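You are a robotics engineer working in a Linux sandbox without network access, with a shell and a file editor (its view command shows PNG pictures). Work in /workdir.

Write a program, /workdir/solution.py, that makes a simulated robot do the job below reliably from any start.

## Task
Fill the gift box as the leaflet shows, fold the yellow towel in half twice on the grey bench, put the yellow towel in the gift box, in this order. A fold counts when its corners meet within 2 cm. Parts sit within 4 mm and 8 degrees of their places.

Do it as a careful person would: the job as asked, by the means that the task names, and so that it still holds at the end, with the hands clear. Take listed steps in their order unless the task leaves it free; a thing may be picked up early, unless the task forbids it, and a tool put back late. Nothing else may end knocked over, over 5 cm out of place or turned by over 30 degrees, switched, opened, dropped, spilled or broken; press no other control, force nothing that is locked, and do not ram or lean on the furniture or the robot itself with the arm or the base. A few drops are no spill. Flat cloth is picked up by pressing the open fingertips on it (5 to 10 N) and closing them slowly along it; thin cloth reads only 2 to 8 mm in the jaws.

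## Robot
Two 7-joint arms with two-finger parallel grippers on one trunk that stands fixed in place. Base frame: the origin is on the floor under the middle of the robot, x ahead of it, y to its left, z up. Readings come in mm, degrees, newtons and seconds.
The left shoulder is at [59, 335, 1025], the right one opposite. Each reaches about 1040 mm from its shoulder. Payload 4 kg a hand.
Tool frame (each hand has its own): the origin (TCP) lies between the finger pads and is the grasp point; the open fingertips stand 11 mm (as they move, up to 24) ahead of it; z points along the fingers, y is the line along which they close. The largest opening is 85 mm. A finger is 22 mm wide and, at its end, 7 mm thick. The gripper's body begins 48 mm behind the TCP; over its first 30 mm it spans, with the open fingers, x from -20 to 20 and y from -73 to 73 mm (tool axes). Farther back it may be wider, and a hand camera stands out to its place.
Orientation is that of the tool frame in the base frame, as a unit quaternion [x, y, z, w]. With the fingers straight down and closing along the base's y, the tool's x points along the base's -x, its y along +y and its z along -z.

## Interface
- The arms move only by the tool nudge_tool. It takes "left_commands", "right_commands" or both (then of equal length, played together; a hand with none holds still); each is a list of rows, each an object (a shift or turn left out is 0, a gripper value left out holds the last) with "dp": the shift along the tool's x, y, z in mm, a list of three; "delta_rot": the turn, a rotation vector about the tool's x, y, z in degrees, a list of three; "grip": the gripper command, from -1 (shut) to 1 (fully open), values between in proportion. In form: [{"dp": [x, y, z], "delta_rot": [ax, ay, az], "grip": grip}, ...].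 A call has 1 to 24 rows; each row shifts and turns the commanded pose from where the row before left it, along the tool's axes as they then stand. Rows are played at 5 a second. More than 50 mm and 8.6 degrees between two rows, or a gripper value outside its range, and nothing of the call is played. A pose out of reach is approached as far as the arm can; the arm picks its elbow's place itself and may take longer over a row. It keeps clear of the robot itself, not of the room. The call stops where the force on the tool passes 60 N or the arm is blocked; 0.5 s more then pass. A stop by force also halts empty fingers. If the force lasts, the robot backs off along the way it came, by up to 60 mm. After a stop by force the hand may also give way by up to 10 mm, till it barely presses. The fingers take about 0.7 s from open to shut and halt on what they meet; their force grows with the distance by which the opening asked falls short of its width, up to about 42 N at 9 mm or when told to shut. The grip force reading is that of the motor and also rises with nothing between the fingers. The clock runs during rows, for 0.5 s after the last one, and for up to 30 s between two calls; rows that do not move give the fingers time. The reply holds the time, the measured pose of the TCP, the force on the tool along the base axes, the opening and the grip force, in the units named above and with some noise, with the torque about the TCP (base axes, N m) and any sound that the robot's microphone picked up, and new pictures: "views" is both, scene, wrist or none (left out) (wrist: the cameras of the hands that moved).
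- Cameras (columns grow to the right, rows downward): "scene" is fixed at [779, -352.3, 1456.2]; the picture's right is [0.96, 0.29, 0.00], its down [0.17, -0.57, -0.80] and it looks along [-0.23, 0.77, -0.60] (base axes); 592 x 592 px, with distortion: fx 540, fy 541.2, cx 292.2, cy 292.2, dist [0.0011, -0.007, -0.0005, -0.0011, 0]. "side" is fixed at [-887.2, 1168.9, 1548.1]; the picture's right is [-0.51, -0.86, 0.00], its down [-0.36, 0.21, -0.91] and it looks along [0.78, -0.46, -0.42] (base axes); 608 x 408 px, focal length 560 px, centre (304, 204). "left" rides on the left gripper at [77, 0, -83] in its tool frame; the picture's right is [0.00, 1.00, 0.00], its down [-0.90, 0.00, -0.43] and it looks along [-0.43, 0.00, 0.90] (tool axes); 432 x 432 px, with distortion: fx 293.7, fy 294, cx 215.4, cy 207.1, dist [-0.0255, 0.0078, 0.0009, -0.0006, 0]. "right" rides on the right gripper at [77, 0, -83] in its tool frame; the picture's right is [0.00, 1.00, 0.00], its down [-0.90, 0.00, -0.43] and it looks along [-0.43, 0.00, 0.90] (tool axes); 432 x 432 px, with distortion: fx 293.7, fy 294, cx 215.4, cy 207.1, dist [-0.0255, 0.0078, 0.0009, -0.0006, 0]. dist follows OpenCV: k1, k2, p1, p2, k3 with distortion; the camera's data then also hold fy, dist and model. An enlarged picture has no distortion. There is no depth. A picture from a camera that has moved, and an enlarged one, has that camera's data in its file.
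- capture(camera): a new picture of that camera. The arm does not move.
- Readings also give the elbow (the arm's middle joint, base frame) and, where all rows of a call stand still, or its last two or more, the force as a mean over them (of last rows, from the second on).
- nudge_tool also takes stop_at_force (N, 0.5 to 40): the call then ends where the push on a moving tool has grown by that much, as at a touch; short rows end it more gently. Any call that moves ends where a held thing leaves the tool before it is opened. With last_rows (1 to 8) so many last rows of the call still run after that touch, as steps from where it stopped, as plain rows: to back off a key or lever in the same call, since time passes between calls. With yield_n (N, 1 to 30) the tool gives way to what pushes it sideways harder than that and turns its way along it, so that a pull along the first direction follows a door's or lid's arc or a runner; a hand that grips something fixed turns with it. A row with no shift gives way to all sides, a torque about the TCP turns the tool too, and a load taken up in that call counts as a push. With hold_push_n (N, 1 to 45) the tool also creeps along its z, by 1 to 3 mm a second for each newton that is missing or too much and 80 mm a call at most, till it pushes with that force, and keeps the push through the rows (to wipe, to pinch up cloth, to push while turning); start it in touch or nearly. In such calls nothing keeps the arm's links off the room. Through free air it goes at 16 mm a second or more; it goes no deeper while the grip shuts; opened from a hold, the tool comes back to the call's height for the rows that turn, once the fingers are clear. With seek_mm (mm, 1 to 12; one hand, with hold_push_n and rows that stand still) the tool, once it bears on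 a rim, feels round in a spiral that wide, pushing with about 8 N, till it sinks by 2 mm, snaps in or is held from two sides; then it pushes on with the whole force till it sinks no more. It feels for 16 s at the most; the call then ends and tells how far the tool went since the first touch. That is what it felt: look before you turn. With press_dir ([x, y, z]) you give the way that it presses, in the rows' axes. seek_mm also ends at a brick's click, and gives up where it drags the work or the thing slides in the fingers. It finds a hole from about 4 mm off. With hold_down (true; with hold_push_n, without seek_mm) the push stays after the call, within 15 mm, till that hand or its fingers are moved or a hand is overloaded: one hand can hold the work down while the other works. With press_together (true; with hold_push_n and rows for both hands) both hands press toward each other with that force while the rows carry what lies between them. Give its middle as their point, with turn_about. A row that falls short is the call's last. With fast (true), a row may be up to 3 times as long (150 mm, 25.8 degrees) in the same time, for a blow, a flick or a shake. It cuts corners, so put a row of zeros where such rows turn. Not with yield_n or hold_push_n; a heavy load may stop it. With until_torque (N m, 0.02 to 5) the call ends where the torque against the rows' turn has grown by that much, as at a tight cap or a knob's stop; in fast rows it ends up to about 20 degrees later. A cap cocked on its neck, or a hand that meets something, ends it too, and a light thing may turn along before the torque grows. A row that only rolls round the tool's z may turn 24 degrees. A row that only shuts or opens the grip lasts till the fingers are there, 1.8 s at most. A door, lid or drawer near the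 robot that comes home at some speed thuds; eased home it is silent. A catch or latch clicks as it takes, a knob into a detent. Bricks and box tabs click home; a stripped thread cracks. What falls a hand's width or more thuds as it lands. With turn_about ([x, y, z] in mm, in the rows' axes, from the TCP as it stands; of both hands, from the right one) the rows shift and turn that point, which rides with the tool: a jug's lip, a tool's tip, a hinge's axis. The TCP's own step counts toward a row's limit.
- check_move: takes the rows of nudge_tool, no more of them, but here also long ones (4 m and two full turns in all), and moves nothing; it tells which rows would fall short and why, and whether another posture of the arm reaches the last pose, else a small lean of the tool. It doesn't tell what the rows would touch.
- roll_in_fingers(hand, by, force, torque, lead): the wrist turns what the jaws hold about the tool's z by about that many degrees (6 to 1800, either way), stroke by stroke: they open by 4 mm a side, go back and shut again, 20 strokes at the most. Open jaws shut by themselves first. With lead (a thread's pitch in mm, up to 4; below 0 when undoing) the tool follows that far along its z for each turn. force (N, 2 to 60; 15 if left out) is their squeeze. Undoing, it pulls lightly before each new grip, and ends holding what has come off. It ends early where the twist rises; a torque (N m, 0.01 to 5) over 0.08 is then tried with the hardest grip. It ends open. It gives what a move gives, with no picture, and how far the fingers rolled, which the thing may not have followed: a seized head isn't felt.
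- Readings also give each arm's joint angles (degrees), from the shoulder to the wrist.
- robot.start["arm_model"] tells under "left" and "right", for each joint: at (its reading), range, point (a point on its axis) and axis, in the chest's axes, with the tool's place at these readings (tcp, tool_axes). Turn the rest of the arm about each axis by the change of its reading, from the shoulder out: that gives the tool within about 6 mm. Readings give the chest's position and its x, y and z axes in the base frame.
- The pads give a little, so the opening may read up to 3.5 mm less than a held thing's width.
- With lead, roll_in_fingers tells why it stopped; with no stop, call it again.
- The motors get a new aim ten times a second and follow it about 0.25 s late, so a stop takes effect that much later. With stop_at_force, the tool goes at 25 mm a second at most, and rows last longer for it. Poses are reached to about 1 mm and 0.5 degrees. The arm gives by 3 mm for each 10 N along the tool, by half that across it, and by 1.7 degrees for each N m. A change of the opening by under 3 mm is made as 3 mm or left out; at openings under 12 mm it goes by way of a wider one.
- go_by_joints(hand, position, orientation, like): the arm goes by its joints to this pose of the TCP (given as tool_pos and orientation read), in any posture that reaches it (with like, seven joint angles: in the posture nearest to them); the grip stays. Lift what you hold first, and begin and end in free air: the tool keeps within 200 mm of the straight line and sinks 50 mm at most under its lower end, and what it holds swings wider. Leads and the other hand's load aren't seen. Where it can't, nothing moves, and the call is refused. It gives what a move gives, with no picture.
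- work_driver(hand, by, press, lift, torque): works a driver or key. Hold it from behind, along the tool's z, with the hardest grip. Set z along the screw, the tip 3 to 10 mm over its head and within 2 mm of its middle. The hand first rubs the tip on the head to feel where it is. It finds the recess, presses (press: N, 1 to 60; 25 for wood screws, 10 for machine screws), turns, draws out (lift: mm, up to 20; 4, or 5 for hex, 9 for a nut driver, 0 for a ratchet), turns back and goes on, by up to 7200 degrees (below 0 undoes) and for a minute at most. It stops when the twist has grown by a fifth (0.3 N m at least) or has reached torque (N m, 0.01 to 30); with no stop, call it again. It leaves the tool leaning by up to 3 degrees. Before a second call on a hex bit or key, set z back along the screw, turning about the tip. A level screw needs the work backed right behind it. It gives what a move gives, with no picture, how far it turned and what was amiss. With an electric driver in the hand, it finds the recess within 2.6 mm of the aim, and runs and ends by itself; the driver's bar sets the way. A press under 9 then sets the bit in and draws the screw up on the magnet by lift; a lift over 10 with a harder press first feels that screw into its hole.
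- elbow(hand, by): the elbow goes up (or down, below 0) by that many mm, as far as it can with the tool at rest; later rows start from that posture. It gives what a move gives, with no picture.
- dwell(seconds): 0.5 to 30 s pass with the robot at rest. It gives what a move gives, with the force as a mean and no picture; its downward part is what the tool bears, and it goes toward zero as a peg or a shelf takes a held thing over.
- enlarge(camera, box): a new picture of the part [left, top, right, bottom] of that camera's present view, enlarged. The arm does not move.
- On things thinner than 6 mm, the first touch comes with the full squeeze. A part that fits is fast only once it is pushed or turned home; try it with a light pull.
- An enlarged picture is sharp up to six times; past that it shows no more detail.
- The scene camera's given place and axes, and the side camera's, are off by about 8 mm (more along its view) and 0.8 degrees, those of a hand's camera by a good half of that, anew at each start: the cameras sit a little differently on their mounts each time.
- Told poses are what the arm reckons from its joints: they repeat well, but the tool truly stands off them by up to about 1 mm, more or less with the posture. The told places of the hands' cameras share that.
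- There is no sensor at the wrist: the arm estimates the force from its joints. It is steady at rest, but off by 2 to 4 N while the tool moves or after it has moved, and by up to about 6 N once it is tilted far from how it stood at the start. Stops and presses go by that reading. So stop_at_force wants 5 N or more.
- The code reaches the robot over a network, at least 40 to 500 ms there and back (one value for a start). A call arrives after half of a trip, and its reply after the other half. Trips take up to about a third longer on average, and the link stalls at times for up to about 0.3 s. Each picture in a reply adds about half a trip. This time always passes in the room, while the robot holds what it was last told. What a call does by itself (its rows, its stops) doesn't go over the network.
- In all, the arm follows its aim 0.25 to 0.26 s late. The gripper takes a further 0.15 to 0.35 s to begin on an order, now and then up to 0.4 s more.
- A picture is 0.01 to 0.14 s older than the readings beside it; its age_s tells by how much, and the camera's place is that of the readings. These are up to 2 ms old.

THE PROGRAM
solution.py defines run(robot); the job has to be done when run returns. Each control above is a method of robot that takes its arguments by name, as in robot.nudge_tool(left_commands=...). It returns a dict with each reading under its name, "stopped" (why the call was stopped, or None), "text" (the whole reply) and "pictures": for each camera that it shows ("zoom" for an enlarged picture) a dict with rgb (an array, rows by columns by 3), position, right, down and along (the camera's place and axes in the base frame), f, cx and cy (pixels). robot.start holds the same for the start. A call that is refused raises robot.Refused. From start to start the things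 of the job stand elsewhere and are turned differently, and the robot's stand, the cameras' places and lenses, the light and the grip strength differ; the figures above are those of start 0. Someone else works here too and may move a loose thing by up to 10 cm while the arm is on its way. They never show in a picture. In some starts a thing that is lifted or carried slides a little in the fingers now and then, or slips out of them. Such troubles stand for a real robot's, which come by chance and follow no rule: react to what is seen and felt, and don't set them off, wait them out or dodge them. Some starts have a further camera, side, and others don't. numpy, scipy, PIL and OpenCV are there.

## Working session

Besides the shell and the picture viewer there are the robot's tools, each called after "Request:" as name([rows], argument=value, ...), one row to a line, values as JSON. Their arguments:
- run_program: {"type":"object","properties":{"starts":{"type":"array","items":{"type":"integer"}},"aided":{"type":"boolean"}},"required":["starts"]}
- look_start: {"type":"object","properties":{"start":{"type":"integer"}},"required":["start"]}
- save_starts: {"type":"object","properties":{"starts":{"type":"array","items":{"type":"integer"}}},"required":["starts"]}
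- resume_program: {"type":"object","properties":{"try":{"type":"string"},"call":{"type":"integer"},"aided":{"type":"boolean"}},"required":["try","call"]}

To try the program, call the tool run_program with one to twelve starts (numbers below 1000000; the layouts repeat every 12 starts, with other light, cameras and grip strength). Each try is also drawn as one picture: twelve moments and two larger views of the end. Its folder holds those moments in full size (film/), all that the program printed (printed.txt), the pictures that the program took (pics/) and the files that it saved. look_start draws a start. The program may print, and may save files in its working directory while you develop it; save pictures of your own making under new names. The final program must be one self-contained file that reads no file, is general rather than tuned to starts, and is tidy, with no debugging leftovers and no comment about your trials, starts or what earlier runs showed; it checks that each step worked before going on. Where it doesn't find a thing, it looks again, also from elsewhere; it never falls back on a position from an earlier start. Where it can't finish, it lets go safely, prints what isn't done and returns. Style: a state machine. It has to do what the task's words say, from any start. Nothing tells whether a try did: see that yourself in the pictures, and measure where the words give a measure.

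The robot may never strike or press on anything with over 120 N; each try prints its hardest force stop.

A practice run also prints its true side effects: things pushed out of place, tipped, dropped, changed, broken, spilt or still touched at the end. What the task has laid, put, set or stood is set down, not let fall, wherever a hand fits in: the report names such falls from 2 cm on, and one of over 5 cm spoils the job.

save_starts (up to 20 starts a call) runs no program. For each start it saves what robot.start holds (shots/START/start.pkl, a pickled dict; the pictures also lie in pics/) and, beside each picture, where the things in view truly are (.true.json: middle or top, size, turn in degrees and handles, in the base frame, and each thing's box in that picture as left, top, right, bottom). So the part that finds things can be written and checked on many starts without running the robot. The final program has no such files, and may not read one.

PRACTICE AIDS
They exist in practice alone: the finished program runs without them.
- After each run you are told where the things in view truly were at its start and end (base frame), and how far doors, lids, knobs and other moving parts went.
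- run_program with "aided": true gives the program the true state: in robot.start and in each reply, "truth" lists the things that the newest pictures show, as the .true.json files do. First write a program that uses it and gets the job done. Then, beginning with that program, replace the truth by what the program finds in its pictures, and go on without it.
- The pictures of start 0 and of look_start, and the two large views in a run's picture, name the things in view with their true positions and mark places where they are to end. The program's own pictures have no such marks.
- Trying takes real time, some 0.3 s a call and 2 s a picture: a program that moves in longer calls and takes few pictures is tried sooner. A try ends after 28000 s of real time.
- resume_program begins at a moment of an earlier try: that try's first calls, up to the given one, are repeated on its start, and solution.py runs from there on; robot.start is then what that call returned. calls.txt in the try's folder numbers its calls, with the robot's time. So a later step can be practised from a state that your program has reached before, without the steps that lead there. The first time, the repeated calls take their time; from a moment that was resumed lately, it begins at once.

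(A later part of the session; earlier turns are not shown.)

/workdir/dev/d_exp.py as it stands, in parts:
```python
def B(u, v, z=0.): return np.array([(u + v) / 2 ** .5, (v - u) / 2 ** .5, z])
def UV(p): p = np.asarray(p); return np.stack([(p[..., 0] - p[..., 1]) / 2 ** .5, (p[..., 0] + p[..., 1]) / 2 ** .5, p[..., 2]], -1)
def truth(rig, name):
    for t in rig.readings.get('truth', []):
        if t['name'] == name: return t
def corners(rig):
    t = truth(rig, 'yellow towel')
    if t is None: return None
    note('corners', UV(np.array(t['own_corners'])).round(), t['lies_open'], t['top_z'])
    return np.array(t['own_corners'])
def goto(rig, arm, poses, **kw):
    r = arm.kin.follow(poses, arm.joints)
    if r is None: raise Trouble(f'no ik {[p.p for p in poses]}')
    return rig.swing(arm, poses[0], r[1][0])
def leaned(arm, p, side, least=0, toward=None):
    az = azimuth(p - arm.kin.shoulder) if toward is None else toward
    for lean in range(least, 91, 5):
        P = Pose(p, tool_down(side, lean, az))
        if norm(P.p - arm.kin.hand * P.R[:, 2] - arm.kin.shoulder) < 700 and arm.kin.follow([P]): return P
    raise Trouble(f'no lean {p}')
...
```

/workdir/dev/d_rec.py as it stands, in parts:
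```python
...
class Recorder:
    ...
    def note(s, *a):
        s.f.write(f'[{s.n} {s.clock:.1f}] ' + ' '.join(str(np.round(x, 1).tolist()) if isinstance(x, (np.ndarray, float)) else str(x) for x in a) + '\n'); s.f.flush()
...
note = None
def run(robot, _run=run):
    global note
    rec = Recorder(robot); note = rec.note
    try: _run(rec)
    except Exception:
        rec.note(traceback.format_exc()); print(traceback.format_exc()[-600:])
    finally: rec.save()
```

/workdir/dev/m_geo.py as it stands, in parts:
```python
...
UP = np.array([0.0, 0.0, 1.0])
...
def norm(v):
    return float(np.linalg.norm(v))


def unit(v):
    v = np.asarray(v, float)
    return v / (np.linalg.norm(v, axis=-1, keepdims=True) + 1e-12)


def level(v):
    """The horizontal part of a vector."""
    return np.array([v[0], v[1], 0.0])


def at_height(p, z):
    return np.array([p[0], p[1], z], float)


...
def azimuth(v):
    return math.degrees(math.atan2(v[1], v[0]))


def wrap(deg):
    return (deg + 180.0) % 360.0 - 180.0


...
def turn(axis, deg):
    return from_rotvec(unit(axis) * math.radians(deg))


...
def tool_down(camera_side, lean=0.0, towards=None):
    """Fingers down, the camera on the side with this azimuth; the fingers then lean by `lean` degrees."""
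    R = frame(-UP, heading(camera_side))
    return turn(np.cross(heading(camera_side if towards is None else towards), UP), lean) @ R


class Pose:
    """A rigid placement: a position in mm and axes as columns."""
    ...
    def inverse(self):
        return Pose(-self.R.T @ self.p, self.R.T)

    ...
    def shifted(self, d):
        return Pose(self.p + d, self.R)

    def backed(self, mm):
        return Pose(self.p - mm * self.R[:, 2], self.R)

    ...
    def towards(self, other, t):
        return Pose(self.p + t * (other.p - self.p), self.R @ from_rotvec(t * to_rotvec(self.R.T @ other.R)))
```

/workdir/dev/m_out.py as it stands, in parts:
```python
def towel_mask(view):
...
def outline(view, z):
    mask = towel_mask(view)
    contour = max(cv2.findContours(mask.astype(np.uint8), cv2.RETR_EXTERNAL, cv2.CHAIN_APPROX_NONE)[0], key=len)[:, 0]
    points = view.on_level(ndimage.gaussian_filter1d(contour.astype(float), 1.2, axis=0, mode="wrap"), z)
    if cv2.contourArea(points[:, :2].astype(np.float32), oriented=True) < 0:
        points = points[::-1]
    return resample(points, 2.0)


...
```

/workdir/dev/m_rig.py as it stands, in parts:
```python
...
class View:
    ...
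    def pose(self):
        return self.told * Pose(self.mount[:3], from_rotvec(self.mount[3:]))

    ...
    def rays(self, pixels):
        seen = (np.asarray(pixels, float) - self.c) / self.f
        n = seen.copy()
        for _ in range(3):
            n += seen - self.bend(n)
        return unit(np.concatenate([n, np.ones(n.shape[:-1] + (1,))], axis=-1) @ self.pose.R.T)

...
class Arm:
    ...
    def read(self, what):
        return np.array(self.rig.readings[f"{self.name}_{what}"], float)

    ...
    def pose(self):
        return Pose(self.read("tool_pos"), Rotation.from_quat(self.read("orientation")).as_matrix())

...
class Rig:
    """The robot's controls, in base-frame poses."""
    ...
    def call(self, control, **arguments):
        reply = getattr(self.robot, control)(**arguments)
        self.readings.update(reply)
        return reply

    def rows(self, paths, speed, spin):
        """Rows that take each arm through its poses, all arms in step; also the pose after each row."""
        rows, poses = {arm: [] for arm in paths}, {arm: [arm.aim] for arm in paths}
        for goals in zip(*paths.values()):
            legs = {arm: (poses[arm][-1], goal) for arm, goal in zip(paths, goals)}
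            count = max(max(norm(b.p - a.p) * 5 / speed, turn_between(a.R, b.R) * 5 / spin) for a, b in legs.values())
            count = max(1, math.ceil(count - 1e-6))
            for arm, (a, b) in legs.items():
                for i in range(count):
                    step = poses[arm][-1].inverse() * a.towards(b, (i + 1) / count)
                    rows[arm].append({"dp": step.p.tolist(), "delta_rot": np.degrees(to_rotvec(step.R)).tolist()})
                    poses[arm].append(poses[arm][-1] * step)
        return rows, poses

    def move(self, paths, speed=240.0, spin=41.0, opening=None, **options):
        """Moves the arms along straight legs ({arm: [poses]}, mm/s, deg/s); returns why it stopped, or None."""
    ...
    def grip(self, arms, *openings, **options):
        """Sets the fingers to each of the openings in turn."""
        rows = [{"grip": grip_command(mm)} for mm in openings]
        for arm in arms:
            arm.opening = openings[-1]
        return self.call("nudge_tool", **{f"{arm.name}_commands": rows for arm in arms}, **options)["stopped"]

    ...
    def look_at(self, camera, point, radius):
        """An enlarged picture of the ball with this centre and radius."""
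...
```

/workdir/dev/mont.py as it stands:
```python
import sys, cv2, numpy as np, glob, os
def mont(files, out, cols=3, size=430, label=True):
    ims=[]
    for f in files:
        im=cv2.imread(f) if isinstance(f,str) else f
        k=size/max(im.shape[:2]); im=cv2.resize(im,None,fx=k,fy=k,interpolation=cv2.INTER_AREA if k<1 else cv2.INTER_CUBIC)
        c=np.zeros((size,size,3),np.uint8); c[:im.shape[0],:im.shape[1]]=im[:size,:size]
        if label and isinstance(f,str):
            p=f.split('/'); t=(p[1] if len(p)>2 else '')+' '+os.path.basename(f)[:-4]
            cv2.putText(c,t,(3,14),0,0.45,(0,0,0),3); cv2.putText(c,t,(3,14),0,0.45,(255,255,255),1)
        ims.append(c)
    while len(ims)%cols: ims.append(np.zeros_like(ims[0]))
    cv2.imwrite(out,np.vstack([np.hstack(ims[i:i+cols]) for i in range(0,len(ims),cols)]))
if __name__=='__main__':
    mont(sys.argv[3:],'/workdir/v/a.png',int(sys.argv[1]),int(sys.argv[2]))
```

Request:
run_program(starts=[0,1,3,7,10,11], aided=true)

```text
start 0: the program ran to its end; ended at 64 s after 28 calls; force stops 0; side effects: rally towel is still touched; picture: runs/006_start0/film.png
truly, at the start (base frame, mm): gift box middle [738.0, 257.0, 758.0], turned 33.0 degrees; orange souvenir cup middle [350.0, 728.0, 780.0], turned -128.0 degrees; green sticker roll middle [271.0, 662.0, 772.0], turned -164.0 degrees; purple pin box middle [140.0, 599.0, 755.0], turned -57.0 degrees; pink bead box middle [412.0, 661.0, 770.0], turned -128.0 degrees; red face paint stick middle [474.0, 711.0, 749.0], turned 45.0 degrees; blue face paint stick middle [225.0, 592.0, 784.0], turned 169.0 degrees; black face paint stick middle [307.0, 552.0, 775.0], turned -155.0 degrees; teal face paint stick middle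 [289.0, 747.0, 784.0], turned -62.0 degrees; yellow towel middle [533.0, 498.0, 769.0], its own corners [[469.0, 410.0, 744.0], [542.0, 488.0, 742.0], [575.0, 604.0, 756.0], [504.0, 439.0, 800.0]], 16% lying open; grey bench top [912.0, 361.0, 740.0], turned -45.0 degrees; gift box top [779.0, 284.0, 744.0], turned 33.0 degrees; keepsake board middle [308.0, 689.0, 751.0], turned -45.0 degrees
truly, at the end (base frame, mm): gift box middle [733.0, 260.0, 758.0], turned 34.0 degrees; orange souvenir cup middle [350.0, 728.0, 780.0], turned -128.0 degrees; green sticker roll middle [271.0, 662.0, 772.0], turned -164.0 degrees; purple pin box middle [140.0, 599.0, 755.0], turned -57.0 degrees; pink bead box middle [425.0, 640.0, 750.0], turned -118.0 degrees; red face paint stick middle [455.0, 694.0, 750.0], turned 161.0 degrees; blue face paint stick middle [225.0, 592.0, 784.0], turned 169.0 degrees; black face paint stick middle [307.0, 552.0, 775.0], turned -155.0 degrees; teal face paint stick middle [289.0, 747.0, 784.0], turned -62.0 degrees; yellow towel middle [470.0, 522.0, 753.0], its own corners [[497.0, 292.0, 757.0], [435.0, 637.0, 762.0], [504.0, 723.0, 770.0], [458.0, 395.0, 743.0]], 40% lying open; grey bench top [912.0, 361.0, 740.0], turned -45.0 degrees; gift box top [774.0, 287.0, 744.0], turned 34.0 degrees; keepsake board middle [308.0, 689.0, 751.0], turned -45.0 degrees; leaflet middle [872.0, 589.0, 873.0], turned -47.0 degrees
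Traceback (most recent call last):
  File "solution.py", line 605, in run
    try: _run(rec)
         ~~~~^^^^^
  File "solution.py", line 566, in run
    c.right_pinch(g, D.inward, False)
    ~~~~~~~~~~~~~^^^^^^^^^^^^^^^^^^^^
  File "solution.py", line 527, in right_pinch
    pinch2(s.rig, R, P)
    ~~~~~~^^^^^^^^^^^^^
  File "solution.py", line 488, in pinch2
    if r: raise Trouble(r)
          ^^^^^^^^^^^^^^^^
<run_path>.Trouble: fell short

start 1: the program ran to its end; ended at 67 s after 28 calls; force stops 0; side effects: rally towel is still touched; picture: runs/006_start1/film.png
truly, at the start (base frame, mm): gift box middle [783.0, 183.0, 758.0], turned -46.0 degrees; orange souvenir cup middle [462.0, 789.0, 760.0], turned -38.0 degrees; green sticker roll middle [330.0, 659.0, 772.0], turned 119.0 degrees; purple pin box middle [298.0, 603.0, 774.0], turned 140.0 degrees; pink bead box middle [378.0, 694.0, 779.0], turned -62.0 degrees; red face paint stick middle [367.0, 776.0, 775.0], turned -134.0 degrees; blue face paint stick middle [188.0, 590.0, 775.0], turned 135.0 degrees; black face paint stick middle [373.0, 600.0, 784.0], turned -135.0 degrees; teal face paint stick middle [290.0, 468.0, 775.0], turned -145.0 degrees; yellow towel middle [572.0, 416.0, 771.0], its own corners [[503.0, 330.0, 743.0], [582.0, 407.0, 743.0], [622.0, 511.0, 753.0], [535.0, 372.0, 808.0]], 17% lying open; grey bench top [948.0, 325.0, 740.0], turned -45.0 degrees; gift box top [817.0, 148.0, 744.0], turned -46.0 degrees; keepsake board middle [343.0, 633.0, 751.0], turned -45.0 degrees; leaflet middle [766.0, 615.0, 873.0], turned -48.0 degrees
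truly, at the end (base frame, mm): gift box middle [783.0, 183.0, 758.0], turned -46.0 degrees; orange souvenir cup middle [462.0, 789.0, 760.0], turned -38.0 degrees; green sticker roll middle [330.0, 659.0, 772.0], turned 119.0 degrees; purple pin box middle [298.0, 603.0, 774.0], turned 140.0 degrees; pink bead box middle [378.0, 694.0, 779.0], turned -62.0 degrees; red face paint stick middle [367.0, 776.0, 775.0], turned -134.0 degrees; blue face paint stick middle [188.0, 590.0, 775.0], turned 135.0 degrees; black face paint stick middle [409.0, 591.0, 756.0], turned -91.0 degrees; teal face paint stick middle [290.0, 468.0, 775.0], turned -145.0 degrees; yellow towel middle [514.0, 451.0, 747.0], its own corners [[459.0, 247.0, 743.0], [526.0, 652.0, 743.0], [462.0, 654.0, 743.0], [423.0, 257.0, 738.0]], 54% lying open; grey bench top [948.0, 325.0, 740.0], turned -45.0 degrees; gift box top [817.0, 148.0, 744.0], turned -46.0 degrees; keepsake board middle [343.0, 633.0, 751.0], turned -45.0 degrees; leaflet middle [785.0, 624.0, 873.0], turned -53.0 degrees; teal mailer left inner wall middle [547.0, 783.0, 371.0], turned to 0.0 degrees (shut 90.0, open 0.0)
truly, parts that move: teal mailer left inner wall turns from 90 (shut) to 0 (open) degrees: 0 at the start, 0 to 0 on the way, 0 at the end
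Traceback (most recent call last):
  File "solution.py", line 605, in run
    try: _run(rec)
         ~~~~^^^^^
  File "solution.py", line 566, in run
    c.right_pinch(g, D.inward, False)
    ~~~~~~~~~~~~~^^^^^^^^^^^^^^^^^^^^
  File "solution.py", line 527, in right_pinch
    pinch2(s.rig, R, P)
    ~~~~~~^^^^^^^^^^^^^
  File "solution.py", line 488, in pinch2
    if r: raise Trouble(r)
          ^^^^^^^^^^^^^^^^
<run_path>.Trouble: fell short

start 3: the program ran to its end; ended at 71 s after 28 calls; force stops 0; side effects: rally towel is still touched; picture: runs/006_start3/film.png
truly, at the start (base frame, mm): gift box middle [767.0, 231.0, 758.0], turned 21.0 degrees; orange souvenir cup middle [382.0, 762.0, 780.0], turned 92.0 degrees; green sticker roll middle [293.0, 640.0, 772.0], turned 46.0 degrees; purple pin box middle [236.0, 613.0, 774.0], turned -42.0 degrees; pink bead box middle [419.0, 670.0, 779.0], turned -33.0 degrees; red face paint stick middle [259.0, 506.0, 775.0], turned -33.0 degrees; blue face paint stick middle [201.0, 679.0, 775.0], turned 160.0 degrees; black face paint stick middle [353.0, 682.0, 784.0], turned 58.0 degrees; teal face paint stick middle [209.0, 550.0, 775.0], turned -56.0 degrees; yellow towel middle [539.0, 490.0, 762.0], its own corners [[467.0, 407.0, 743.0], [553.0, 472.0, 743.0], [599.0, 587.0, 743.0], [392.0, 437.0, 743.0]], 29% lying open; grey bench top [912.0, 361.0, 740.0], turned -45.0 degrees; gift box top [813.0, 248.0, 744.0], turned 21.0 degrees; keepsake board middle [330.0, 666.0, 751.0], turned -42.0 degrees
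truly, at the end (base frame, mm): gift box middle [767.0, 231.0, 758.0], turned 21.0 degrees; orange souvenir cup middle [382.0, 762.0, 780.0], turned 92.0 degrees; green sticker roll middle [293.0, 640.0, 772.0], turned 46.0 degrees; purple pin box middle [236.0, 613.0, 774.0], turned -42.0 degrees; pink bead box middle [419.0, 671.0, 779.0], turned -33.0 degrees; red face paint stick middle [259.0, 506.0, 775.0], turned -33.0 degrees; blue face paint stick middle [201.0, 679.0, 775.0], turned 160.0 degrees; black face paint stick middle [353.0, 682.0, 784.0], turned 58.0 degrees; teal face paint stick middle [209.0, 550.0, 775.0], turned -56.0 degrees; yellow towel middle [428.0, 569.0, 755.0], its own corners [[455.0, 395.0, 743.0], [403.0, 586.0, 747.0], [525.0, 647.0, 765.0], [487.0, 667.0, 750.0]], 33% lying open; grey bench top [912.0, 361.0, 740.0], turned -45.0 degrees; gift box top [813.0, 248.0, 744.0], turned 21.0 degrees; keepsake board middle [330.0, 666.0, 751.0], turned -42.0 degrees; leaflet middle [786.0, 657.0, 873.0], turned -46.0 degrees
Traceback (most recent call last):
  File "solution.py", line 605, in run
    try: _run(rec)
         ~~~~^^^^^
  File "solution.py", line 566, in run
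    c.right_pinch(g, D.inward, False)
    ~~~~~~~~~~~~~^^^^^^^^^^^^^^^^^^^^
  File "solution.py", line 527, in right_pinch
    pinch2(s.rig, R, P)
    ~~~~~~^^^^^^^^^^^^^
  File "solution.py", line 488, in pinch2
    if r: raise Trouble(r)
          ^^^^^^^^^^^^^^^^
<run_path>.Trouble: fell short

start 7: the program ran to its end; ended at 39 s after 17 calls; force stops 0; side effects: rally towel is still touched; picture: runs/006_start7/film.png
truly, at the start (base frame, mm): gift box middle [801.0, 200.0, 758.0], turned 21.0 degrees; orange souvenir cup middle [403.0, 741.0, 780.0], turned 19.0 degrees; green sticker roll middle [260.0, 683.0, 772.0], turned 124.0 degrees; purple pin box middle [241.0, 570.0, 774.0], turned 32.0 degrees; pink bead box middle [266.0, 771.0, 762.0], turned -60.0 degrees; red face paint stick middle [342.0, 694.0, 784.0], turned 150.0 degrees; blue face paint stick middle [366.0, 618.0, 784.0], turned 99.0 degrees; black face paint stick middle [458.0, 719.0, 784.0], turned 56.0 degrees; teal face paint stick middle [319.0, 797.0, 775.0], turned 48.0 degrees; yellow towel middle [573.0, 432.0, 770.0], its own corners [[514.0, 338.0, 743.0], [583.0, 424.0, 742.0], [613.0, 537.0, 754.0], [545.0, 387.0, 810.0]], 17% lying open; grey bench top [912.0, 361.0, 740.0], turned -45.0 degrees; gift box top [846.0, 217.0, 744.0], turned 21.0 degrees; keepsake board middle [326.0, 662.0, 751.0], turned -41.0 degrees
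truly, at the end (base frame, mm): gift box middle [801.0, 200.0, 758.0], turned 21.0 degrees; orange souvenir cup middle [403.0, 741.0, 780.0], turned 19.0 degrees; green sticker roll middle [260.0, 683.0, 772.0], turned 124.0 degrees; purple pin box middle [241.0, 570.0, 774.0], turned 32.0 degrees; pink bead box middle [266.0, 771.0, 762.0], turned -60.0 degrees; red face paint stick middle [342.0, 694.0, 784.0], turned 150.0 degrees; blue face paint stick middle [366.0, 618.0, 784.0], turned 99.0 degrees; black face paint stick middle [458.0, 719.0, 784.0], turned 56.0 degrees; teal face paint stick middle [319.0, 797.0, 775.0], turned 48.0 degrees; yellow towel middle [552.0, 495.0, 751.0], its own corners [[624.0, 326.0, 743.0], [477.0, 621.0, 743.0], [546.0, 696.0, 747.0], [504.0, 438.0, 742.0]], 44% lying open; grey bench top [912.0, 361.0, 740.0], turned -45.0 degrees; gift box top [846.0, 217.0, 744.0], turned 21.0 degrees; keepsake board middle [326.0, 662.0, 751.0], turned -41.0 degrees; leaflet middle [811.0, 645.0, 873.0], turned -44.0 degrees
p.R)).tolist()})
                                                                     ~~~~~~~~~^^^^^^^^
  File "solution.py", line 48, in to_rotvec
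    return Rotation.from_matrix(R).as_rotvec()
           ~~~~~~~~~~~~~~~~~~~~^^^
  File "scipy/spatial/transform/_rotation.pyx", line 1143, in scipy.spatial.transform._rotation.Rotation.from_matrix
ValueError: Non-positive determinant (left-handed or null coordinate frame) in rotation matrix 0: [[ 4.94638094e+33 -3.11283517e+33 -1.48659429e+31]
 [-3.11283517e+33  1.95895604e+33  9.35537123e+30]
 [-1.48659429e+31  9.35537123e+30  4.46783741e+28]].

start 10: the program ran to its end; ended at 70 s after 32 calls; force stops 0; side effects: fan black on the floor; rally towel is still touched; picture: runs/006_start10/film.png
truly, at the start (base frame, mm): gift box middle [808.0, 240.0, 758.0], turned 45.0 degrees; orange souvenir cup middle [256.0, 867.0, 760.0], turned 40.0 degrees; green sticker roll middle [230.0, 715.0, 772.0], turned -43.0 degrees; purple pin box middle [277.0, 582.0, 769.0], turned -12.0 degrees; pink bead box middle [276.0, 765.0, 779.0], turned -43.0 degrees; red face paint stick middle [233.0, 647.0, 784.0], turned 26.0 degrees; blue face paint stick middle [314.0, 684.0, 784.0], turned 42.0 degrees; black face paint stick middle [279.0, 480.0, 775.0], turned 17.0 degrees; teal face paint stick middle [139.0, 621.0, 775.0], turned 68.0 degrees; yellow towel middle [487.0, 526.0, 766.0], its own corners [[408.0, 451.0, 743.0], [499.0, 510.0, 743.0], [544.0, 625.0, 743.0], [431.0, 536.0, 803.0]], 23% lying open; grey bench top [877.0, 396.0, 740.0], turned -45.0 degrees; gift box top [843.0, 275.0, 744.0], turned 45.0 degrees; keepsake board middle [279.0, 717.0, 751.0], turned -43.0 degrees
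truly, at the end (base frame, mm): gift box middle [808.0, 240.0, 758.0], turned 45.0 degrees; orange souvenir cup middle [256.0, 867.0, 760.0], turned 40.0 degrees; green sticker roll middle [230.0, 715.0, 772.0], turned -43.0 degrees; purple pin box middle [277.0, 582.0, 769.0], turned -12.0 degrees; pink bead box middle [276.0, 765.0, 779.0], turned -43.0 degrees; red face paint stick middle [233.0, 647.0, 784.0], turned 26.0 degrees; blue face paint stick middle [314.0, 684.0, 784.0], turned 42.0 degrees; black face paint stick middle [17.0, 367.0, 10.0], turned 103.0 degrees; teal face paint stick middle [139.0, 621.0, 775.0], turned 68.0 degrees; yellow towel middle [563.0, 405.0, 904.0], its own corners [[581.0, 295.0, 746.0], [466.0, 337.0, 1054.0], [655.0, 539.0, 1054.0], [570.0, 464.0, 761.0]], 15% lying open; grey bench top [877.0, 396.0, 740.0], turned -45.0 degrees; gift box top [843.0, 275.0, 744.0], turned 45.0 degrees; leaflet middle [761.0, 682.0, 873.0], turned -44.0 degrees
truly, parts that move: teal mailer front wall turns from 90 (shut) to 0 (open) degrees: 0 at the start, 0 to 0 on the way, 0 at the end; teal mailer left front ear turns from 90 (shut) to 0 (open) degrees: -0 at the start, -0 to -0 on the way, -0 at the end
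solution.py:87: RuntimeWarning: overflow encountered in matmul
  return Pose(-self.R.T @ self.p, self.R.T)
ist()})
                                                                     ~~~~~~~~~^^^^^^^^
  File "solution.py", line 48, in to_rotvec
    return Rotation.from_matrix(R).as_rotvec()
           ~~~~~~~~~~~~~~~~~~~~^^^
  File "scipy/spatial/transform/_rotation.pyx", line 1143, in scipy.spatial.transform._rotation.Rotation.from_matrix
ValueError: Non-positive determinant (left-handed or null coordinate frame) in rotation matrix 0: [[ 1.77406142e+124  2.64667150e+124 -4.37292293e+126]
 [ 3.86452103e+124  5.76536840e+124 -9.52574268e+126]
 [-1.84712541e+126 -2.75567357e+126  4.55301994e+128]].

start 11: the program ran to its end; ended at 67 s after 27 calls; force stops 0; side effects: rally towel is still touched; picture: runs/006_start11/film.png
truly, at the start (base frame, mm): gift box middle [779.0, 220.0, 758.0], turned -64.0 degrees; orange souvenir cup middle [392.0, 849.0, 760.0], turned -36.0 degrees; green sticker roll middle [289.0, 659.0, 772.0], turned 95.0 degrees; purple pin box middle [184.0, 628.0, 774.0], turned 23.0 degrees; pink bead box middle [306.0, 739.0, 779.0], turned 66.0 degrees; red face paint stick middle [282.0, 524.0, 775.0], turned 168.0 degrees; blue face paint stick middle [227.0, 738.0, 749.0], turned -135.0 degrees; black face paint stick middle [339.0, 587.0, 775.0], turned 5.0 degrees; teal face paint stick middle [198.0, 572.0, 775.0], turned -67.0 degrees; yellow towel middle [626.0, 504.0, 764.0], its own corners [[586.0, 402.0, 743.0], [643.0, 500.0, 743.0], [635.0, 616.0, 743.0], [537.0, 401.0, 743.0]], 26% lying open; grey bench top [912.0, 361.0, 740.0], turned -45.0 degrees; gift box top [801.0, 176.0, 744.0],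 turned -64.0 degrees; keepsake board middle [308.0, 668.0, 751.0], turned -45.0 degrees
truly, at the end (base frame, mm): gift box middle [779.0, 220.0, 758.0], turned -64.0 degrees; orange souvenir cup middle [392.0, 849.0, 760.0], turned -36.0 degrees; green sticker roll middle [289.0, 659.0, 772.0], turned 95.0 degrees; purple pin box middle [184.0, 628.0, 774.0], turned 23.0 degrees; pink bead box middle [306.0, 739.0, 779.0], turned 66.0 degrees; red face paint stick middle [282.0, 524.0, 775.0], turned 168.0 degrees; blue face paint stick middle [227.0, 738.0, 749.0], turned -135.0 degrees; black face paint stick middle [339.0, 587.0, 775.0], turned 5.0 degrees; teal face paint stick middle [198.0, 572.0, 775.0], turned -67.0 degrees; yellow towel middle [528.0, 522.0, 755.0], its own corners [[509.0, 361.0, 745.0], [557.0, 485.0, 753.0], [526.0, 711.0, 745.0], [599.0, 492.0, 743.0]], 27% lying open; grey bench top [912.0, 361.0, 740.0], turned -45.0 degrees; gift box top [801.0, 176.0, 744.0], turned -64.0 degrees; keepsake board middle [308.0, 668.0, 751.0], turned -45.0 degrees; leaflet middle [815.0, 628.0, 873.0], turned -48.0 degrees
p.R)).tolist()})
                                                                     ~~~~~~~~~^^^^^^^^
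  File "solution.py", line 48, in to_rotvec
    return Rotation.from_matrix(R).as_rotvec()
           ~~~~~~~~~~~~~~~~~~~~^^^
  File "scipy/spatial/transform/_rotation.pyx", line 1143, in scipy.spatial.transform._rotation.Rotation.from_matrix
ValueError: Non-positive determinant (left-handed or null coordinate frame) in rotation matrix 0: [[ 1.86861071e+21  2.21020659e+22 -3.65273100e+19]
 [ 2.21020659e+22  2.61424872e+23 -4.32047728e+20]
 [-3.65273100e+19 -4.32047728e+20  7.14030143e+17]].
```

```bash
cd /workdir; for s in 0 1 3 7 10 11; do echo == $s; grep -v '  \. \|tips' runs/006_start$s/log.txt | sed 's/\.0//g' | cut -c1-150; grep 'short\|force\|blocked' runs/006_start$s/log.txt; done;  python3 dev/mont.py 7 230 $(for s in 0 1 3 7 10 11; do d=runs/006_start$s; z=($(ls $d/pics/*zoom.png)); s=($(ls $d/s[0-9].png)); for f in ${s[0]} ${z[0]} ${s[-2]} ${z[-2]} $d/sr.png ${z[-1]} ${s[-1]}; do [ -f $f ] && echo $f || echo start0/pics/000_side.png; done; done)
```

```text
== 0
[3 8.7] corners [[42, 622, 744], [38, 728, 742], [-21, 834, 756], [46, 667, 800]] 0.2 819
[6 14.8] pinched left 7.3 767.7
[8 18.1] corners [[176, 573, 763], [85, 610, 1058], [103, 619, 1168], [44, 659, 821]] 0.1 1185
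[8 18.1] drop 427
[13 28.4] corners [[151, 612, 749], [-150, 791, 743], [-190, 886, 747], [30, 688, 743]] 0.4 802
[17 42.7] pinched right 6.4 766.1
[20 49.1] pinched left 7.6 770.8
[20 49.1] a 18 S 393
[22 52.2] corners [[52, 470, 1006], [-185, 737, 875], [-248, 774, 1016], [19, 582, 803]] 0.2 1021
[22 52.2] F [0.3, -0.5, -0.4] [-0.3, -2.7, -1.3]
[23 56.1] widths 7.3 6.4
[27 61] corners [[145, 558, 757], [-143, 758, 762], [-155, 868, 770], [45, 603, 743]] 0.4 789
[28 63.5] Traceback (most recent call last):
  File "solution.py", line 605, in run
    try: _run(rec)
         ~~~~^^^^^
  File "solution.py", line 566, in run
    c.right_pinch(g, D.inward, False)
    ~~~~~~~~~~~~~^^^^^^^^^^^^^^^^^^^^
  File "solution.py", line 527, in right_pinch
    pinch2(s.rig, R, P)
    ~~~~~~^^^^^^^^^^^^^
  File "solution.py", line 488, in pinch2
    if r: raise Trouble(r)
          ^^^^^^^^^^^^^^^^
<run_path>.Trouble: fell short

[28 63.5] real 217.4
<run_path>.Trouble: fell short
== 1
[3 8.2] corners [[122, 589, 743], [124, 699, 743], [78, 801, 753], [115, 641, 808]] 0.2 815
[6 15.7] pinched left 8.1 769
[8 19] corners [[203, 670, 755], [158, 614, 1057], [187, 624, 1165], [122, 643, 840]] 0.1 1187
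[8 19] drop 435
[13 30] corners [[205, 649, 743], [-106, 833, 743], [-118, 889, 748], [91, 716, 743]] 0.5 790
[17 42.8] pinched right 5.2 769.4
[20 49.9] pinched left 7.5 770.2
[20 49.9] a 84 S 363
[22 53.3] corners [[126, 471, 885], [-117, 780, 926], [-142, 762, 896], [109, 475, 858]] 0.2 1015
[22 53.3] F [0.3, 0.4, -1.3] [0.9, 1.6, -1.2]
[23 57.9] widths 7.5 4.4
[27 63.6] corners [[150, 499, 743], [-89, 833, 743], [-136, 789, 743], [117, 481, 738]] 0.5 768
[28 66.9] Traceback (most recent call last):
  File "solution.py", line 605, in run
    try: _run(rec)
         ~~~~^^^^^
  File "solution.py", line 566, in run
    c.right_pinch(g, D.inward, False)
    ~~~~~~~~~~~~~^^^^^^^^^^^^^^^^^^^^
  File "solution.py", line 527, in right_pinch
    pinch2(s.rig, R, P)
    ~~~~~~^^^^^^^^^^^^^
  File "solution.py", line 488, in pinch2
    if r: raise Trouble(r)
          ^^^^^^^^^^^^^^^^
<run_path>.Trouble: fell short

[28 66.9] real 221.1
<run_path>.Trouble: fell short
== 3
[3 8.7] corners [[42, 618, 743], [57, 725, 743], [8, 839, 743], [-32, 586, 743]] 0.3 808
[6 15.3] pinched left 5.2 769.2
[8 18.6] corners [[124, 539, 762], [195, 593, 924], [141, 631, 1162], [101, 606, 884]] 0.1 1185
[8 18.6] drop 428
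[13 29.5] corners [[99, 547, 743], [39, 706, 773], [-157, 887, 746], [0, 786, 743]] 0.4 780
[17 44] pinched right 0.8 767.7
[20 54.6] pinched left 6.5 768.3
[20 54.6] a 110 S 303.1
[22 56] corners [[71, 563, 743], [26, 729, 773], [-156, 890, 851], [-3, 810, 743]] 0.4 859
[22 56] F [0.5, 0.4, 0] [-1.5, 1.3, -0.4]
[23 61.4] widths 6.5 0
[27 65.7] corners [[42, 601, 743], [-129, 699, 747], [-86, 829, 765], [-127, 816, 750]] 0.3 802
[28 70.9] Traceback (most recent call last):
  File "solution.py", line 605, in run
    try: _run(rec)
         ~~~~^^^^^
  File "solution.py", line 566, in run
    c.right_pinch(g, D.inward, False)
    ~~~~~~~~~~~~~^^^^^^^^^^^^^^^^^^^^
  File "solution.py", line 527, in right_pinch
    pinch2(s.rig, R, P)
    ~~~~~~^^^^^^^^^^^^^
  File "solution.py", line 488, in pinch2
    if r: raise Trouble(r)
          ^^^^^^^^^^^^^^^^
<run_path>.Trouble: fell short

[28 70.9] real 229.5
<run_path>.Trouble: fell short
== 7
[3 6.5] corners [[124, 602, 743], [112, 712, 742], [54, 813, 754], [112, 659, 810]] 0.2 816
[6 13.9] pinched left 6 764.6
[8 17.4] corners [[235, 619, 760], [151, 585, 1089], [195, 610, 1163], [83, 530, 842]] 0.1 1190
[8 17.4] drop 430
[13 28.2] corners [[207, 670, 743], [-102, 776, 743], [-106, 878, 747], [52, 660, 743]] 0.4 789
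[17 38.5] pinched right 5.3 774.7
[17 38.5] Traceback (most recent call last):
  File "solution.py", line 605, in run
    try: _run(rec)
         ~~~~^^^^^
  File "solution.py", line 558, in run
    c.left_pinch(gl, H.inward)
    ~~~~~~~~~~~~^^^^^^^^^^^^^^
  File "solution.py", line 511, in left_pinch
    pinch2(s.rig, s.L, P, opening)
    ~~~~~~^^^^^^^^^^^^^^^^^^^^^^^^
  File "solution.py", line 487, in pinch2
    r = rig.move({arm: [P.shifted(UP * 70), P.shifted(UP * 3)]}, opening=opening)
  File "solution.py", line 316, in move
    rows, poses = self.rows(paths, speed, spin)
                  ~~~~~~~~~^^^^^^^^^^^^^^^^^^^^
  File "solution.py", line 310, in rows
    rows[arm].append({"dp": step.p.tolist(), "delta_rot": np.degrees(to_rotvec(step.R)).tolist()})
                                                                     ~~~~~~~~~^^^^^^^^
  File "solution.py", line 48, in to_rotvec
    return Rotation.from_matrix(R).as_rotvec()
           ~~~~~~~~~~~~~~~~~~~~^^^
  File "scipy/spatial/transform/_rotation.pyx", line 1143, in scipy.spatial.transform._rotation.Rotation.from_matrix
ValueError: Non-positive determinant (left-handed or null coordinate frame) in rotation matrix 0: [[ 4.94638094e+33 -3.11283517e+33 -1.48659429e+31]
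 [-3.11283517e+33  1.95895604e+33  9.35537123e+30]
 [-1.48659429e+31  9.35537123e+30  4.46783741e+28]].

[17 38.5] real 93.7
== 10
[3 6.3] corners [[-30, 607, 743], [-8, 713, 743], [-57, 827, 743], [-74, 684, 803]] 0.2 815
[6 13.3] pinched left 4.3 768.6
[8 17] corners [[134, 552, 743], [111, 607, 926], [163, 626, 1167], [117, 564, 823]] 0.1 1167
[8 17] drop 447
[13 28.2] corners [[87, 610, 743], [-25, 758, 744], [-142, 906, 743], [10, 680, 743]] 0.4 778
[17 39.9] pinched right 9.6 770.1
[20 46] pinched left 4.8 767.3
[20 46] a 18 S 387.2
[22 49.2] corners [[79, 499, 958], [-58, 653, 795], [-177, 774, 1007], [73, 545, 792]] 0.2 1018
[22 49.2] F [-1.2, -2.4, -1.9] [-1.8, -0.9, 0]
[23 53.6] widths 4.8 9.2
[27 60.3] corners [[163, 559, 768], [-95, 605, 743], [-86, 866, 758], [23, 486, 742]] 0.5 779
[30 66.5] pinched right 3.6 766.4
[32 69.4] corners [[202, 620, 745], [91, 568, 1054], [83, 845, 1054], [62, 716, 766]] 0.2 1066
[32 69.4] F [-6.7, -6.5, -1.1] [5.8, 5, -0.8]
[32 69.4] Traceback (most recent call last):
  File "solution.py", line 605, in run
    try: _run(rec)
         ~~~~^^^^^
  File "solution.py", line 567, in run
    c.lay(c.W(-135, -135), c.W(-135, 132), unit(B(1, 0)), 275, azimuth(L.aim.R[:, 0]), 65)
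    ~~~~~^^^^^^^^^^^^^^^^^^^^^^^^^^^^^^^^^^^^^^^^^^^^^^^^^^^^^^^^^^^^^^^^^^^^^^^^^^^^^^^^^
  File "solution.py", line 536, in lay
    rig.move({L: [w[0] for w in way], R: [w[1] for w in way]}, speed=170)
    ~~~~~~~~^^^^^^^^^^^^^^^^^^^^^^^^^^^^^^^^^^^^^^^^^^^^^^^^^^^^^^^^^^^^^
  File "solution.py", line 316, in move
    rows, poses = self.rows(paths, speed, spin)
                  ~~~~~~~~~^^^^^^^^^^^^^^^^^^^^
  File "solution.py", line 310, in rows
    rows[arm].append({"dp": step.p.tolist(), "delta_rot": np.degrees(to_rotvec(step.R)).tolist()})
                                                                     ~~~~~~~~~^^^^^^^^
  File "solution.py", line 48, in to_rotvec
    return Rotation.from_matrix(R).as_rotvec()
           ~~~~~~~~~~~~~~~~~~~~^^^
  File "scipy/spatial/transform/_rotation.pyx", line 1143, in scipy.spatial.transform._rotation.Rotation.from_matrix
ValueError: Non-positive determinant (left-handed or null coordinate frame) in rotation matrix 0: [[ 1.77406142e+124  2.64667150e+124 -4.37292293e+126
 [ 3.86452103e+124  5.76536840e+124 -9.52574268e+126]
 [-1.84712541e+126 -2.75567357e+126  4.55301994e+128]].

[32 69.4] real 254
== 11
[3 6.6] corners [[130, 699, 743], [101, 808, 743], [13, 885, 743], [96, 663, 743]] 0.3 807
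[6 17.6] pinched left 6.3 769.1
[8 21.1] corners [[168, 579, 772], [181, 610, 935], [158, 626, 1164], [147, 624, 890]] 0.1 1183
[8 21.1] drop 418
[13 32.5] corners [[115, 619, 745], [52, 738, 753], [-132, 878, 745], [74, 773, 743]] 0.3 792
[16 38.2] pinched left 0 770.9
[18 40.9] corners [[110, 616, 745], [52, 738, 753], [-132, 878, 745], [75, 772, 743]] 0.3 792
[18 40.9] drop 447
[23 52.5] corners [[110, 616, 745], [52, 738, 753], [-132, 878, 745], [75, 772, 743]] 0.3 792
[27 66.5] pinched right 5.9 768.8
[27 66.5] Traceback (most recent call last):
  File "solution.py", line 605, in run
    try: _run(rec)
         ~~~~^^^^^
  File "solution.py", line 558, in run
    c.left_pinch(gl, H.inward)
    ~~~~~~~~~~~~^^^^^^^^^^^^^^
  File "solution.py", line 511, in left_pinch
    pinch2(s.rig, s.L, P, opening)
    ~~~~~~^^^^^^^^^^^^^^^^^^^^^^^^
  File "solution.py", line 487, in pinch2
    r = rig.move({arm: [P.shifted(UP * 70), P.shifted(UP * 3)]}, opening=opening)
  File "solution.py", line 316, in move
    rows, poses = self.rows(paths, speed, spin)
                  ~~~~~~~~~^^^^^^^^^^^^^^^^^^^^
  File "solution.py", line 310, in rows
    rows[arm].append({"dp": step.p.tolist(), "delta_rot": np.degrees(to_rotvec(step.R)).tolist()})
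                                                                     ~~~~~~~~~^^^^^^^^
  File "solution.py", line 48, in to_rotvec
    return Rotation.from_matrix(R).as_rotvec()
           ~~~~~~~~~~~~~~~~~~~~^^^
  File "scipy/spatial/transform/_rotation.pyx", line 1143, in scipy.spatial.transform._rotation.Rotation.from_matrix
ValueError: Non-positive determinant (left-handed or null coordinate frame) in rotation matrix 0: [[ 1.86861071e+21  2.21020659e+22 -3.65273100e+19]
 [ 2.21020659e+22  2.61424872e+23 -4.32047728e+20]
 [-3.65273100e+19 -4.32047728e+20  7.14030143e+17]].

[27 66.5] real 193.5bash: z: bad array subscript
```

View /workdir/v/a.png

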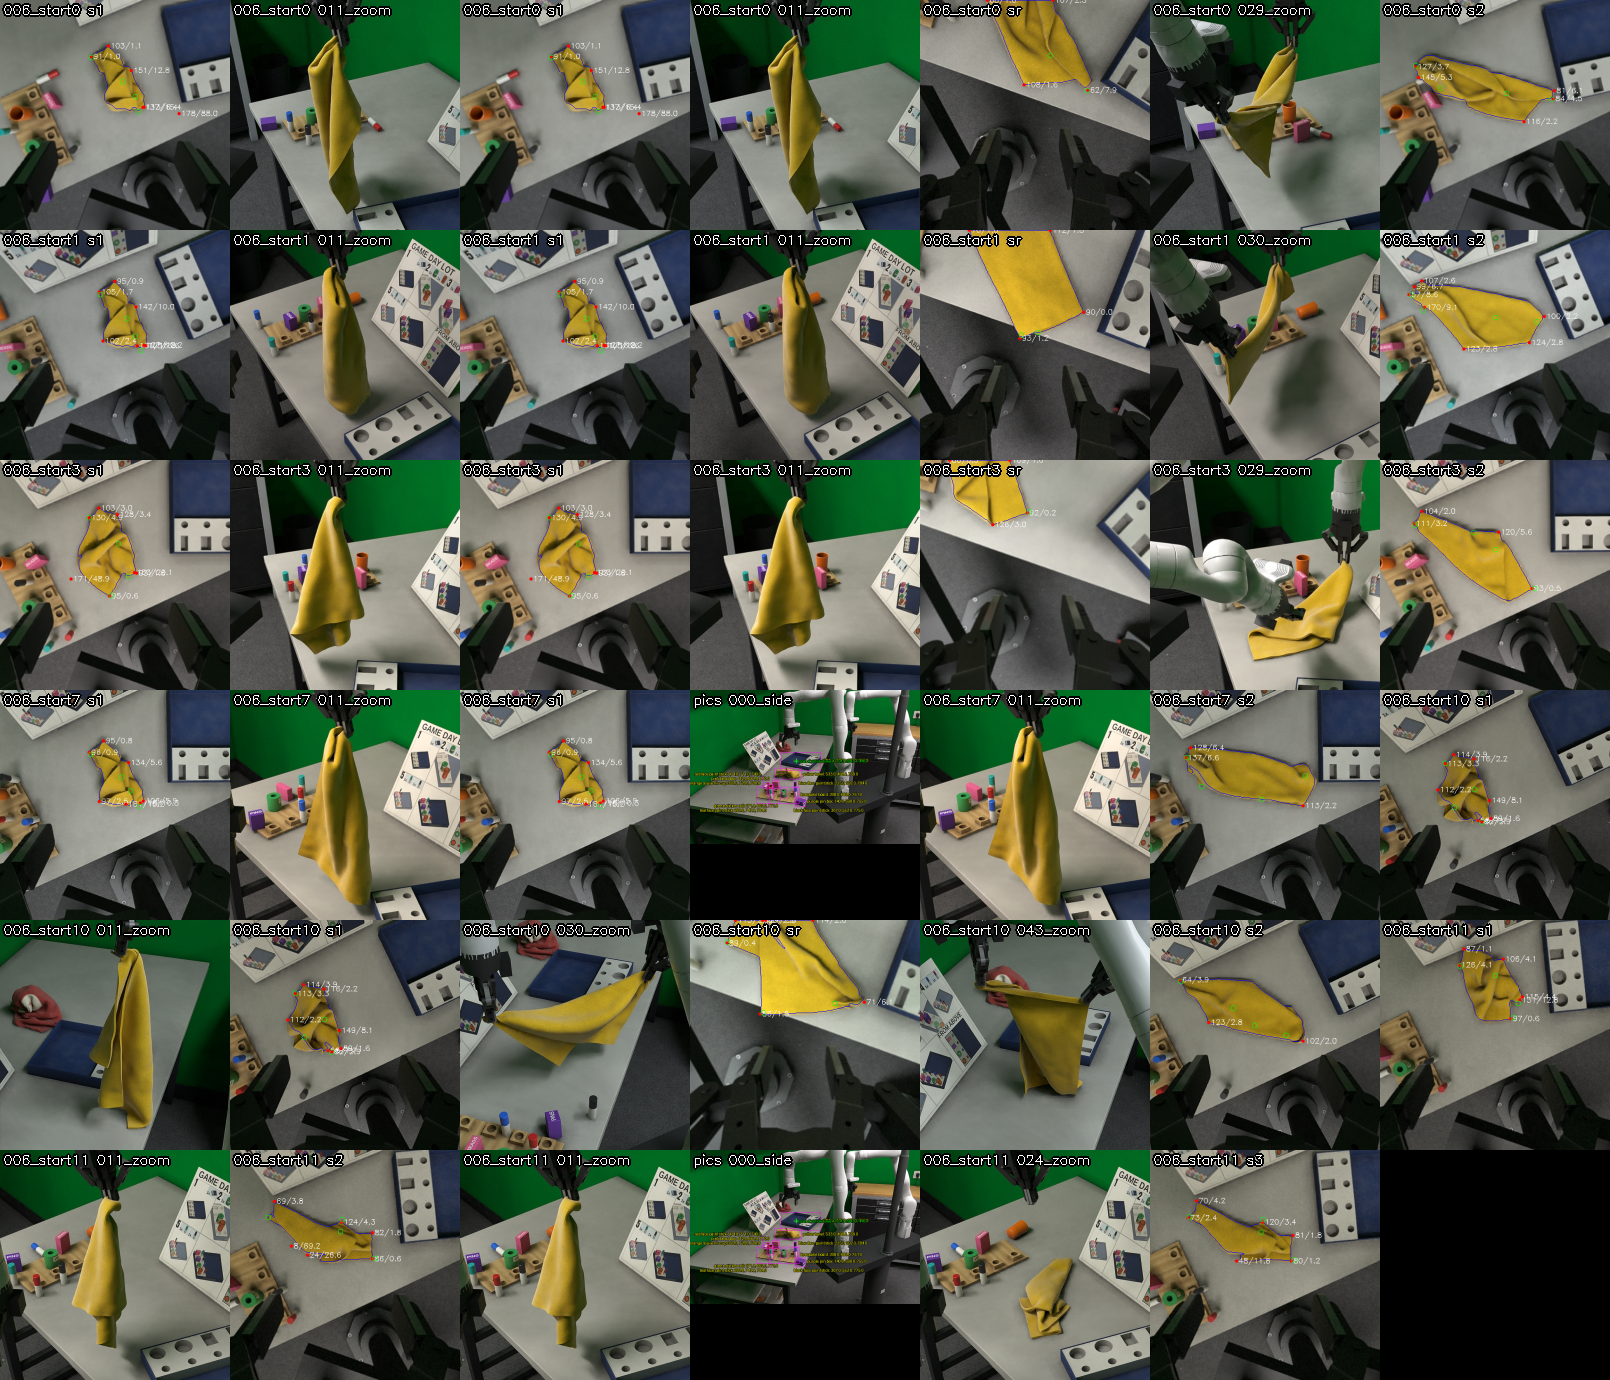

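```bash
cd /workdir/dev
python3 - <<'EOF'
s=open('m_rig.py').read()
s=s.replace("""                    step = poses[arm][-1].inverse() * a.towards(b, (i + 1) / count)
""","""                    poses[arm].append(a.towards(b, (i + 1) / count) if i + 1 < count else b)
                    step = poses[arm][-2].inverse() * poses[arm][-1]
""").replace("""                    poses[arm].append(poses[arm][-1] * step)
""","")
open('m_rig.py','w').write(s)
s=open('d_rec.py').read()
s=s.replace("""            return r
        return f""","""            odd = [l for l in r['text'].split('\\n') if not l.startswith(('clock', 'left_', 'right_', 'chest', 'taken')) and 'joints allow' not in l and 'times; it' not in l and l != r['stopped']]
            if odd: s.note('  !', odd)
            return r
        return f""").replace("print(traceback.format_exc()[-600:])","print(traceback.format_exc()[-80:])")
open('d_rec.py','w').write(s)
EOF
cat >> d_exp.py <<'EOF'
def aimed(az, pitch, roll=0.):
    """tool pointing along bench azimuth az, pitched down by pitch, camera on top"""
    return tool_down(az - 45, 90 - pitch) @ turn(UP, roll)
def tip_z(P):
    return 740 + 24 * -P.R[2, 2] + 11 * abs(P.R[2, 0]) + 4
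def triangulate(eyes, rays):
    A = sum(np.eye(3) - np.outer(r, r) for r in rays); b = sum((np.eye(3) - np.outer(r, r)) @ e for e, r in zip(eyes, rays))
    return np.linalg.solve(A, b)
def smooth(paths, starts, n):
    """resample waypoints with an eased time law"""
    out = {}
    for arm, way in paths.items():
        way = [starts[arm]] + way; t = np.arange(1, n + 1) / n; s = (t - np.sin(2 * np.pi * t) / (2 * np.pi)) * (len(way) - 1)
        out[arm] = [way[min(int(x), len(way) - 2)].towards(way[min(int(x), len(way) - 2) + 1], x - min(int(x), len(way) - 2)) for x in s]
    return out
def glide(rig, paths, n, **kw):
    return rig.move(smooth(paths, {a: a.aim for a in paths}, n), **kw)
EOF
cat > e5.py <<'EOF'

def contour(view):
    m = towel_mask(view)
    return max(cv2.findContours(m.astype(np.uint8), cv2.RETR_EXTERNAL, cv2.CHAIN_APPROX_NONE)[0], key=len)[:, 0].astype(float)
def lowest(views):
    base = unit(views[1].pose.p - views[0].pose.p); fwd = unit(np.cross(UP, base)); eyes, rays = [], []
    for v in views:
        r = v.rays(contour(v)); e = r[:, 2] / np.abs(r @ fwd)
        k = e < e.min() + 0.006
        eyes.append(v.pose.p); rays.append(unit(r[k].mean(0)))
    return triangulate(eyes, rays)
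def run(robot):
    rig = Rig(robot); L, R = rig.left, rig.right
    b = UV(np.array(truth(rig, 'gift box')['centre'])); u0 = b[0] - 345
    W = lambda u, v, z: B(u0 + u, v, z)
    C = corners(rig); mid = np.array(truth(rig, 'yellow towel')['centre'])
    g = at_height(C[0] + unit(level(mid - C[0])) * 25, 850)
    az = azimuth(g - R.kin.shoulder)
    P = leaned(R, g, az, 20)
    P = Pose(at_height(P.p, tip_z(P)) - level(P.R[:, 2]) * 18, P.R)
    goto(rig, R, [P.shifted(UP * 130), P])
    rig.move({R: [P.shifted(UP * 30)]}, opening=36)
    rig.call('nudge_tool', right_commands=[{}] * 3, hold_push_n=5, press_dir=(P.R.T @ -UP).tolist())
    rig.grip([R], 0, hold_push_n=5, press_dir=(P.R.T @ -UP).tolist()); R.aim = R.pose
    note('w', R.width)
    hold = Pose(W(50, 640, 1260), aimed(105, 25))
    glide(rig, {R: [R.aim.shifted(UP * 100).towards(hold, .3), hold]}, 22)
    corners(rig)
    look = Pose(W(-170, 680, 930), aimed(0, 5))
    goto(rig, L, [look]); corners(rig)
    v0 = rig.look('left')
    rig.move({L: [look.shifted(B(0, -90))]}); corners(rig)
    v1 = rig.look('left')
    tip = lowest([v0, v1]); note('tip', UV(tip)); length = norm(tip - hold.p); note('length', length)
    G = Pose(tip + UP * 26 + B(4, 0), aimed(0, 0))
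    rig.move({L: [G.backed(90)]}, opening=70); rig.look('left')
    rig.move({L: [G]}); rig.look('left'); corners(rig)
    rig.grip([L], 0); rig.look('left'); note('w', L.width)
    S = min(length - 50, 300)
    c = W(30, 640, 1090); d = unit(B(-1, 0.55))
    top = Pose(W(30, 680, 1240), aimed(50, 90))
    glide(rig, {L: [Pose(c + d * S * .4 - UP * S * .3, aimed(15, 30)), Pose(c + d * S * .45 + UP * S * .2, aimed(35, 65)), top],
                R: [Pose(c - d * S * .4 + UP * S * .3, aimed(105, 25)), Pose(c - d * S * .45 - UP * S * .2, aimed(105, 20)), Pose(top.p + B(25, -100, -S * .8), aimed(105, 15))]}, 24)
    rig.look_at('scene', top.p - UP * 200, 260); corners(rig)
    rig.grip([R], 85)
    eye = Pose(top.p + B(85, -300, -180), aimed(105, 0))
    rig.move({R: [R.aim.backed(80), eye]})
    for i in range(4):
        rig.call('dwell', seconds=0.5); corners(rig)
    for k in range(7):
        if k: glide(rig, {L: [Pose(top.p, aimed(50 + 30 * k, 90))]}, 7)
        rig.look('right'); C = corners(rig)
    k = int(np.argmax(C[:, 2])); sides = [(k + 1) % 4, (k + 3) % 4]
    j = max(sides, key=lambda j: norm(level(C[j] - C.mean(0))))
    a = wrap(azimuth(eye.p - top.p) - azimuth(C[j] - C.mean(0)))
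    now = 230
    if now + a > 220: a -= 360
    if now + a < -120: a = -120 - now
    n = int(abs(a) / 60) + 1
    glide(rig, {L: [Pose(top.p, aimed(now + a * (i + 1) / n, 90)) for i in range(n)]}, max(8, int(abs(a) / 4)))
    rig.call('dwell', seconds=1); rig.look('right'); C = corners(rig)
    G = Pose(C[j] + UP * 14, aimed(105, 0)); G = G.backed(-4)
    rig.move({R: [G.backed(90)]}, opening=45); rig.look('right')
    rig.move({R: [G]}); rig.look('right'); corners(rig)
    rig.grip([R], 0); rig.look('right'); note('w', R.width)
    S = norm(R.pose.p - L.pose.p); note('S', S)
    C = corners(rig)
    now += a
    lz = min((now + 180 * i for i in range(-2, 3)), key=lambda x: abs(x - 90))
    note('left az', now)
    def pair(u, z): return Pose(W(u, 555 + S, z), aimed(90, 75 if z > 900 else 85)), Pose(W(u, 555, z), aimed(100, 50 if z > 900 else 58))
    a1, b1 = pair(-60, 1110)
    half = Pose((top.p + a1.p) / 2, aimed((now + 90) / 2, 85))
    glide(rig, {L: [half, a1], R: [R.aim.towards(b1, .5).shifted(UP*10), b1]}, max(20, int(abs(now - 90) / 3.5)))
    rig.look_at('scene', W(-60, 700, 960), 280); corners(rig); note('F', L.force, R.force)
    way = [pair(-150, 1090), pair(-150, 1060), pair(-130, 1020), pair(120, 785), pair(135, 775)]
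    rig.move({L: [w[0] for w in way], R: [w[1] for w in way]}, speed=150)
    rig.look_at('scene', W(0, 700, 750), 280); corners(rig)
EOF
./mk m_out.py e5.py; cat > lg <<'EOF'
#!/bin/bash
r=$1; shift; cd /workdir
for d in $(ls -d runs/${r}_*); do echo == $d; grep -v '  \. \|^ \|^$' $d/log.txt | grep -v "${1:-zzzz}" | sed 's/\.0\b//g; s/, /,/g' | cut -c1-${2:-200}; done
EOF
chmod +x lg
```

```text
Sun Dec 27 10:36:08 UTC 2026
```

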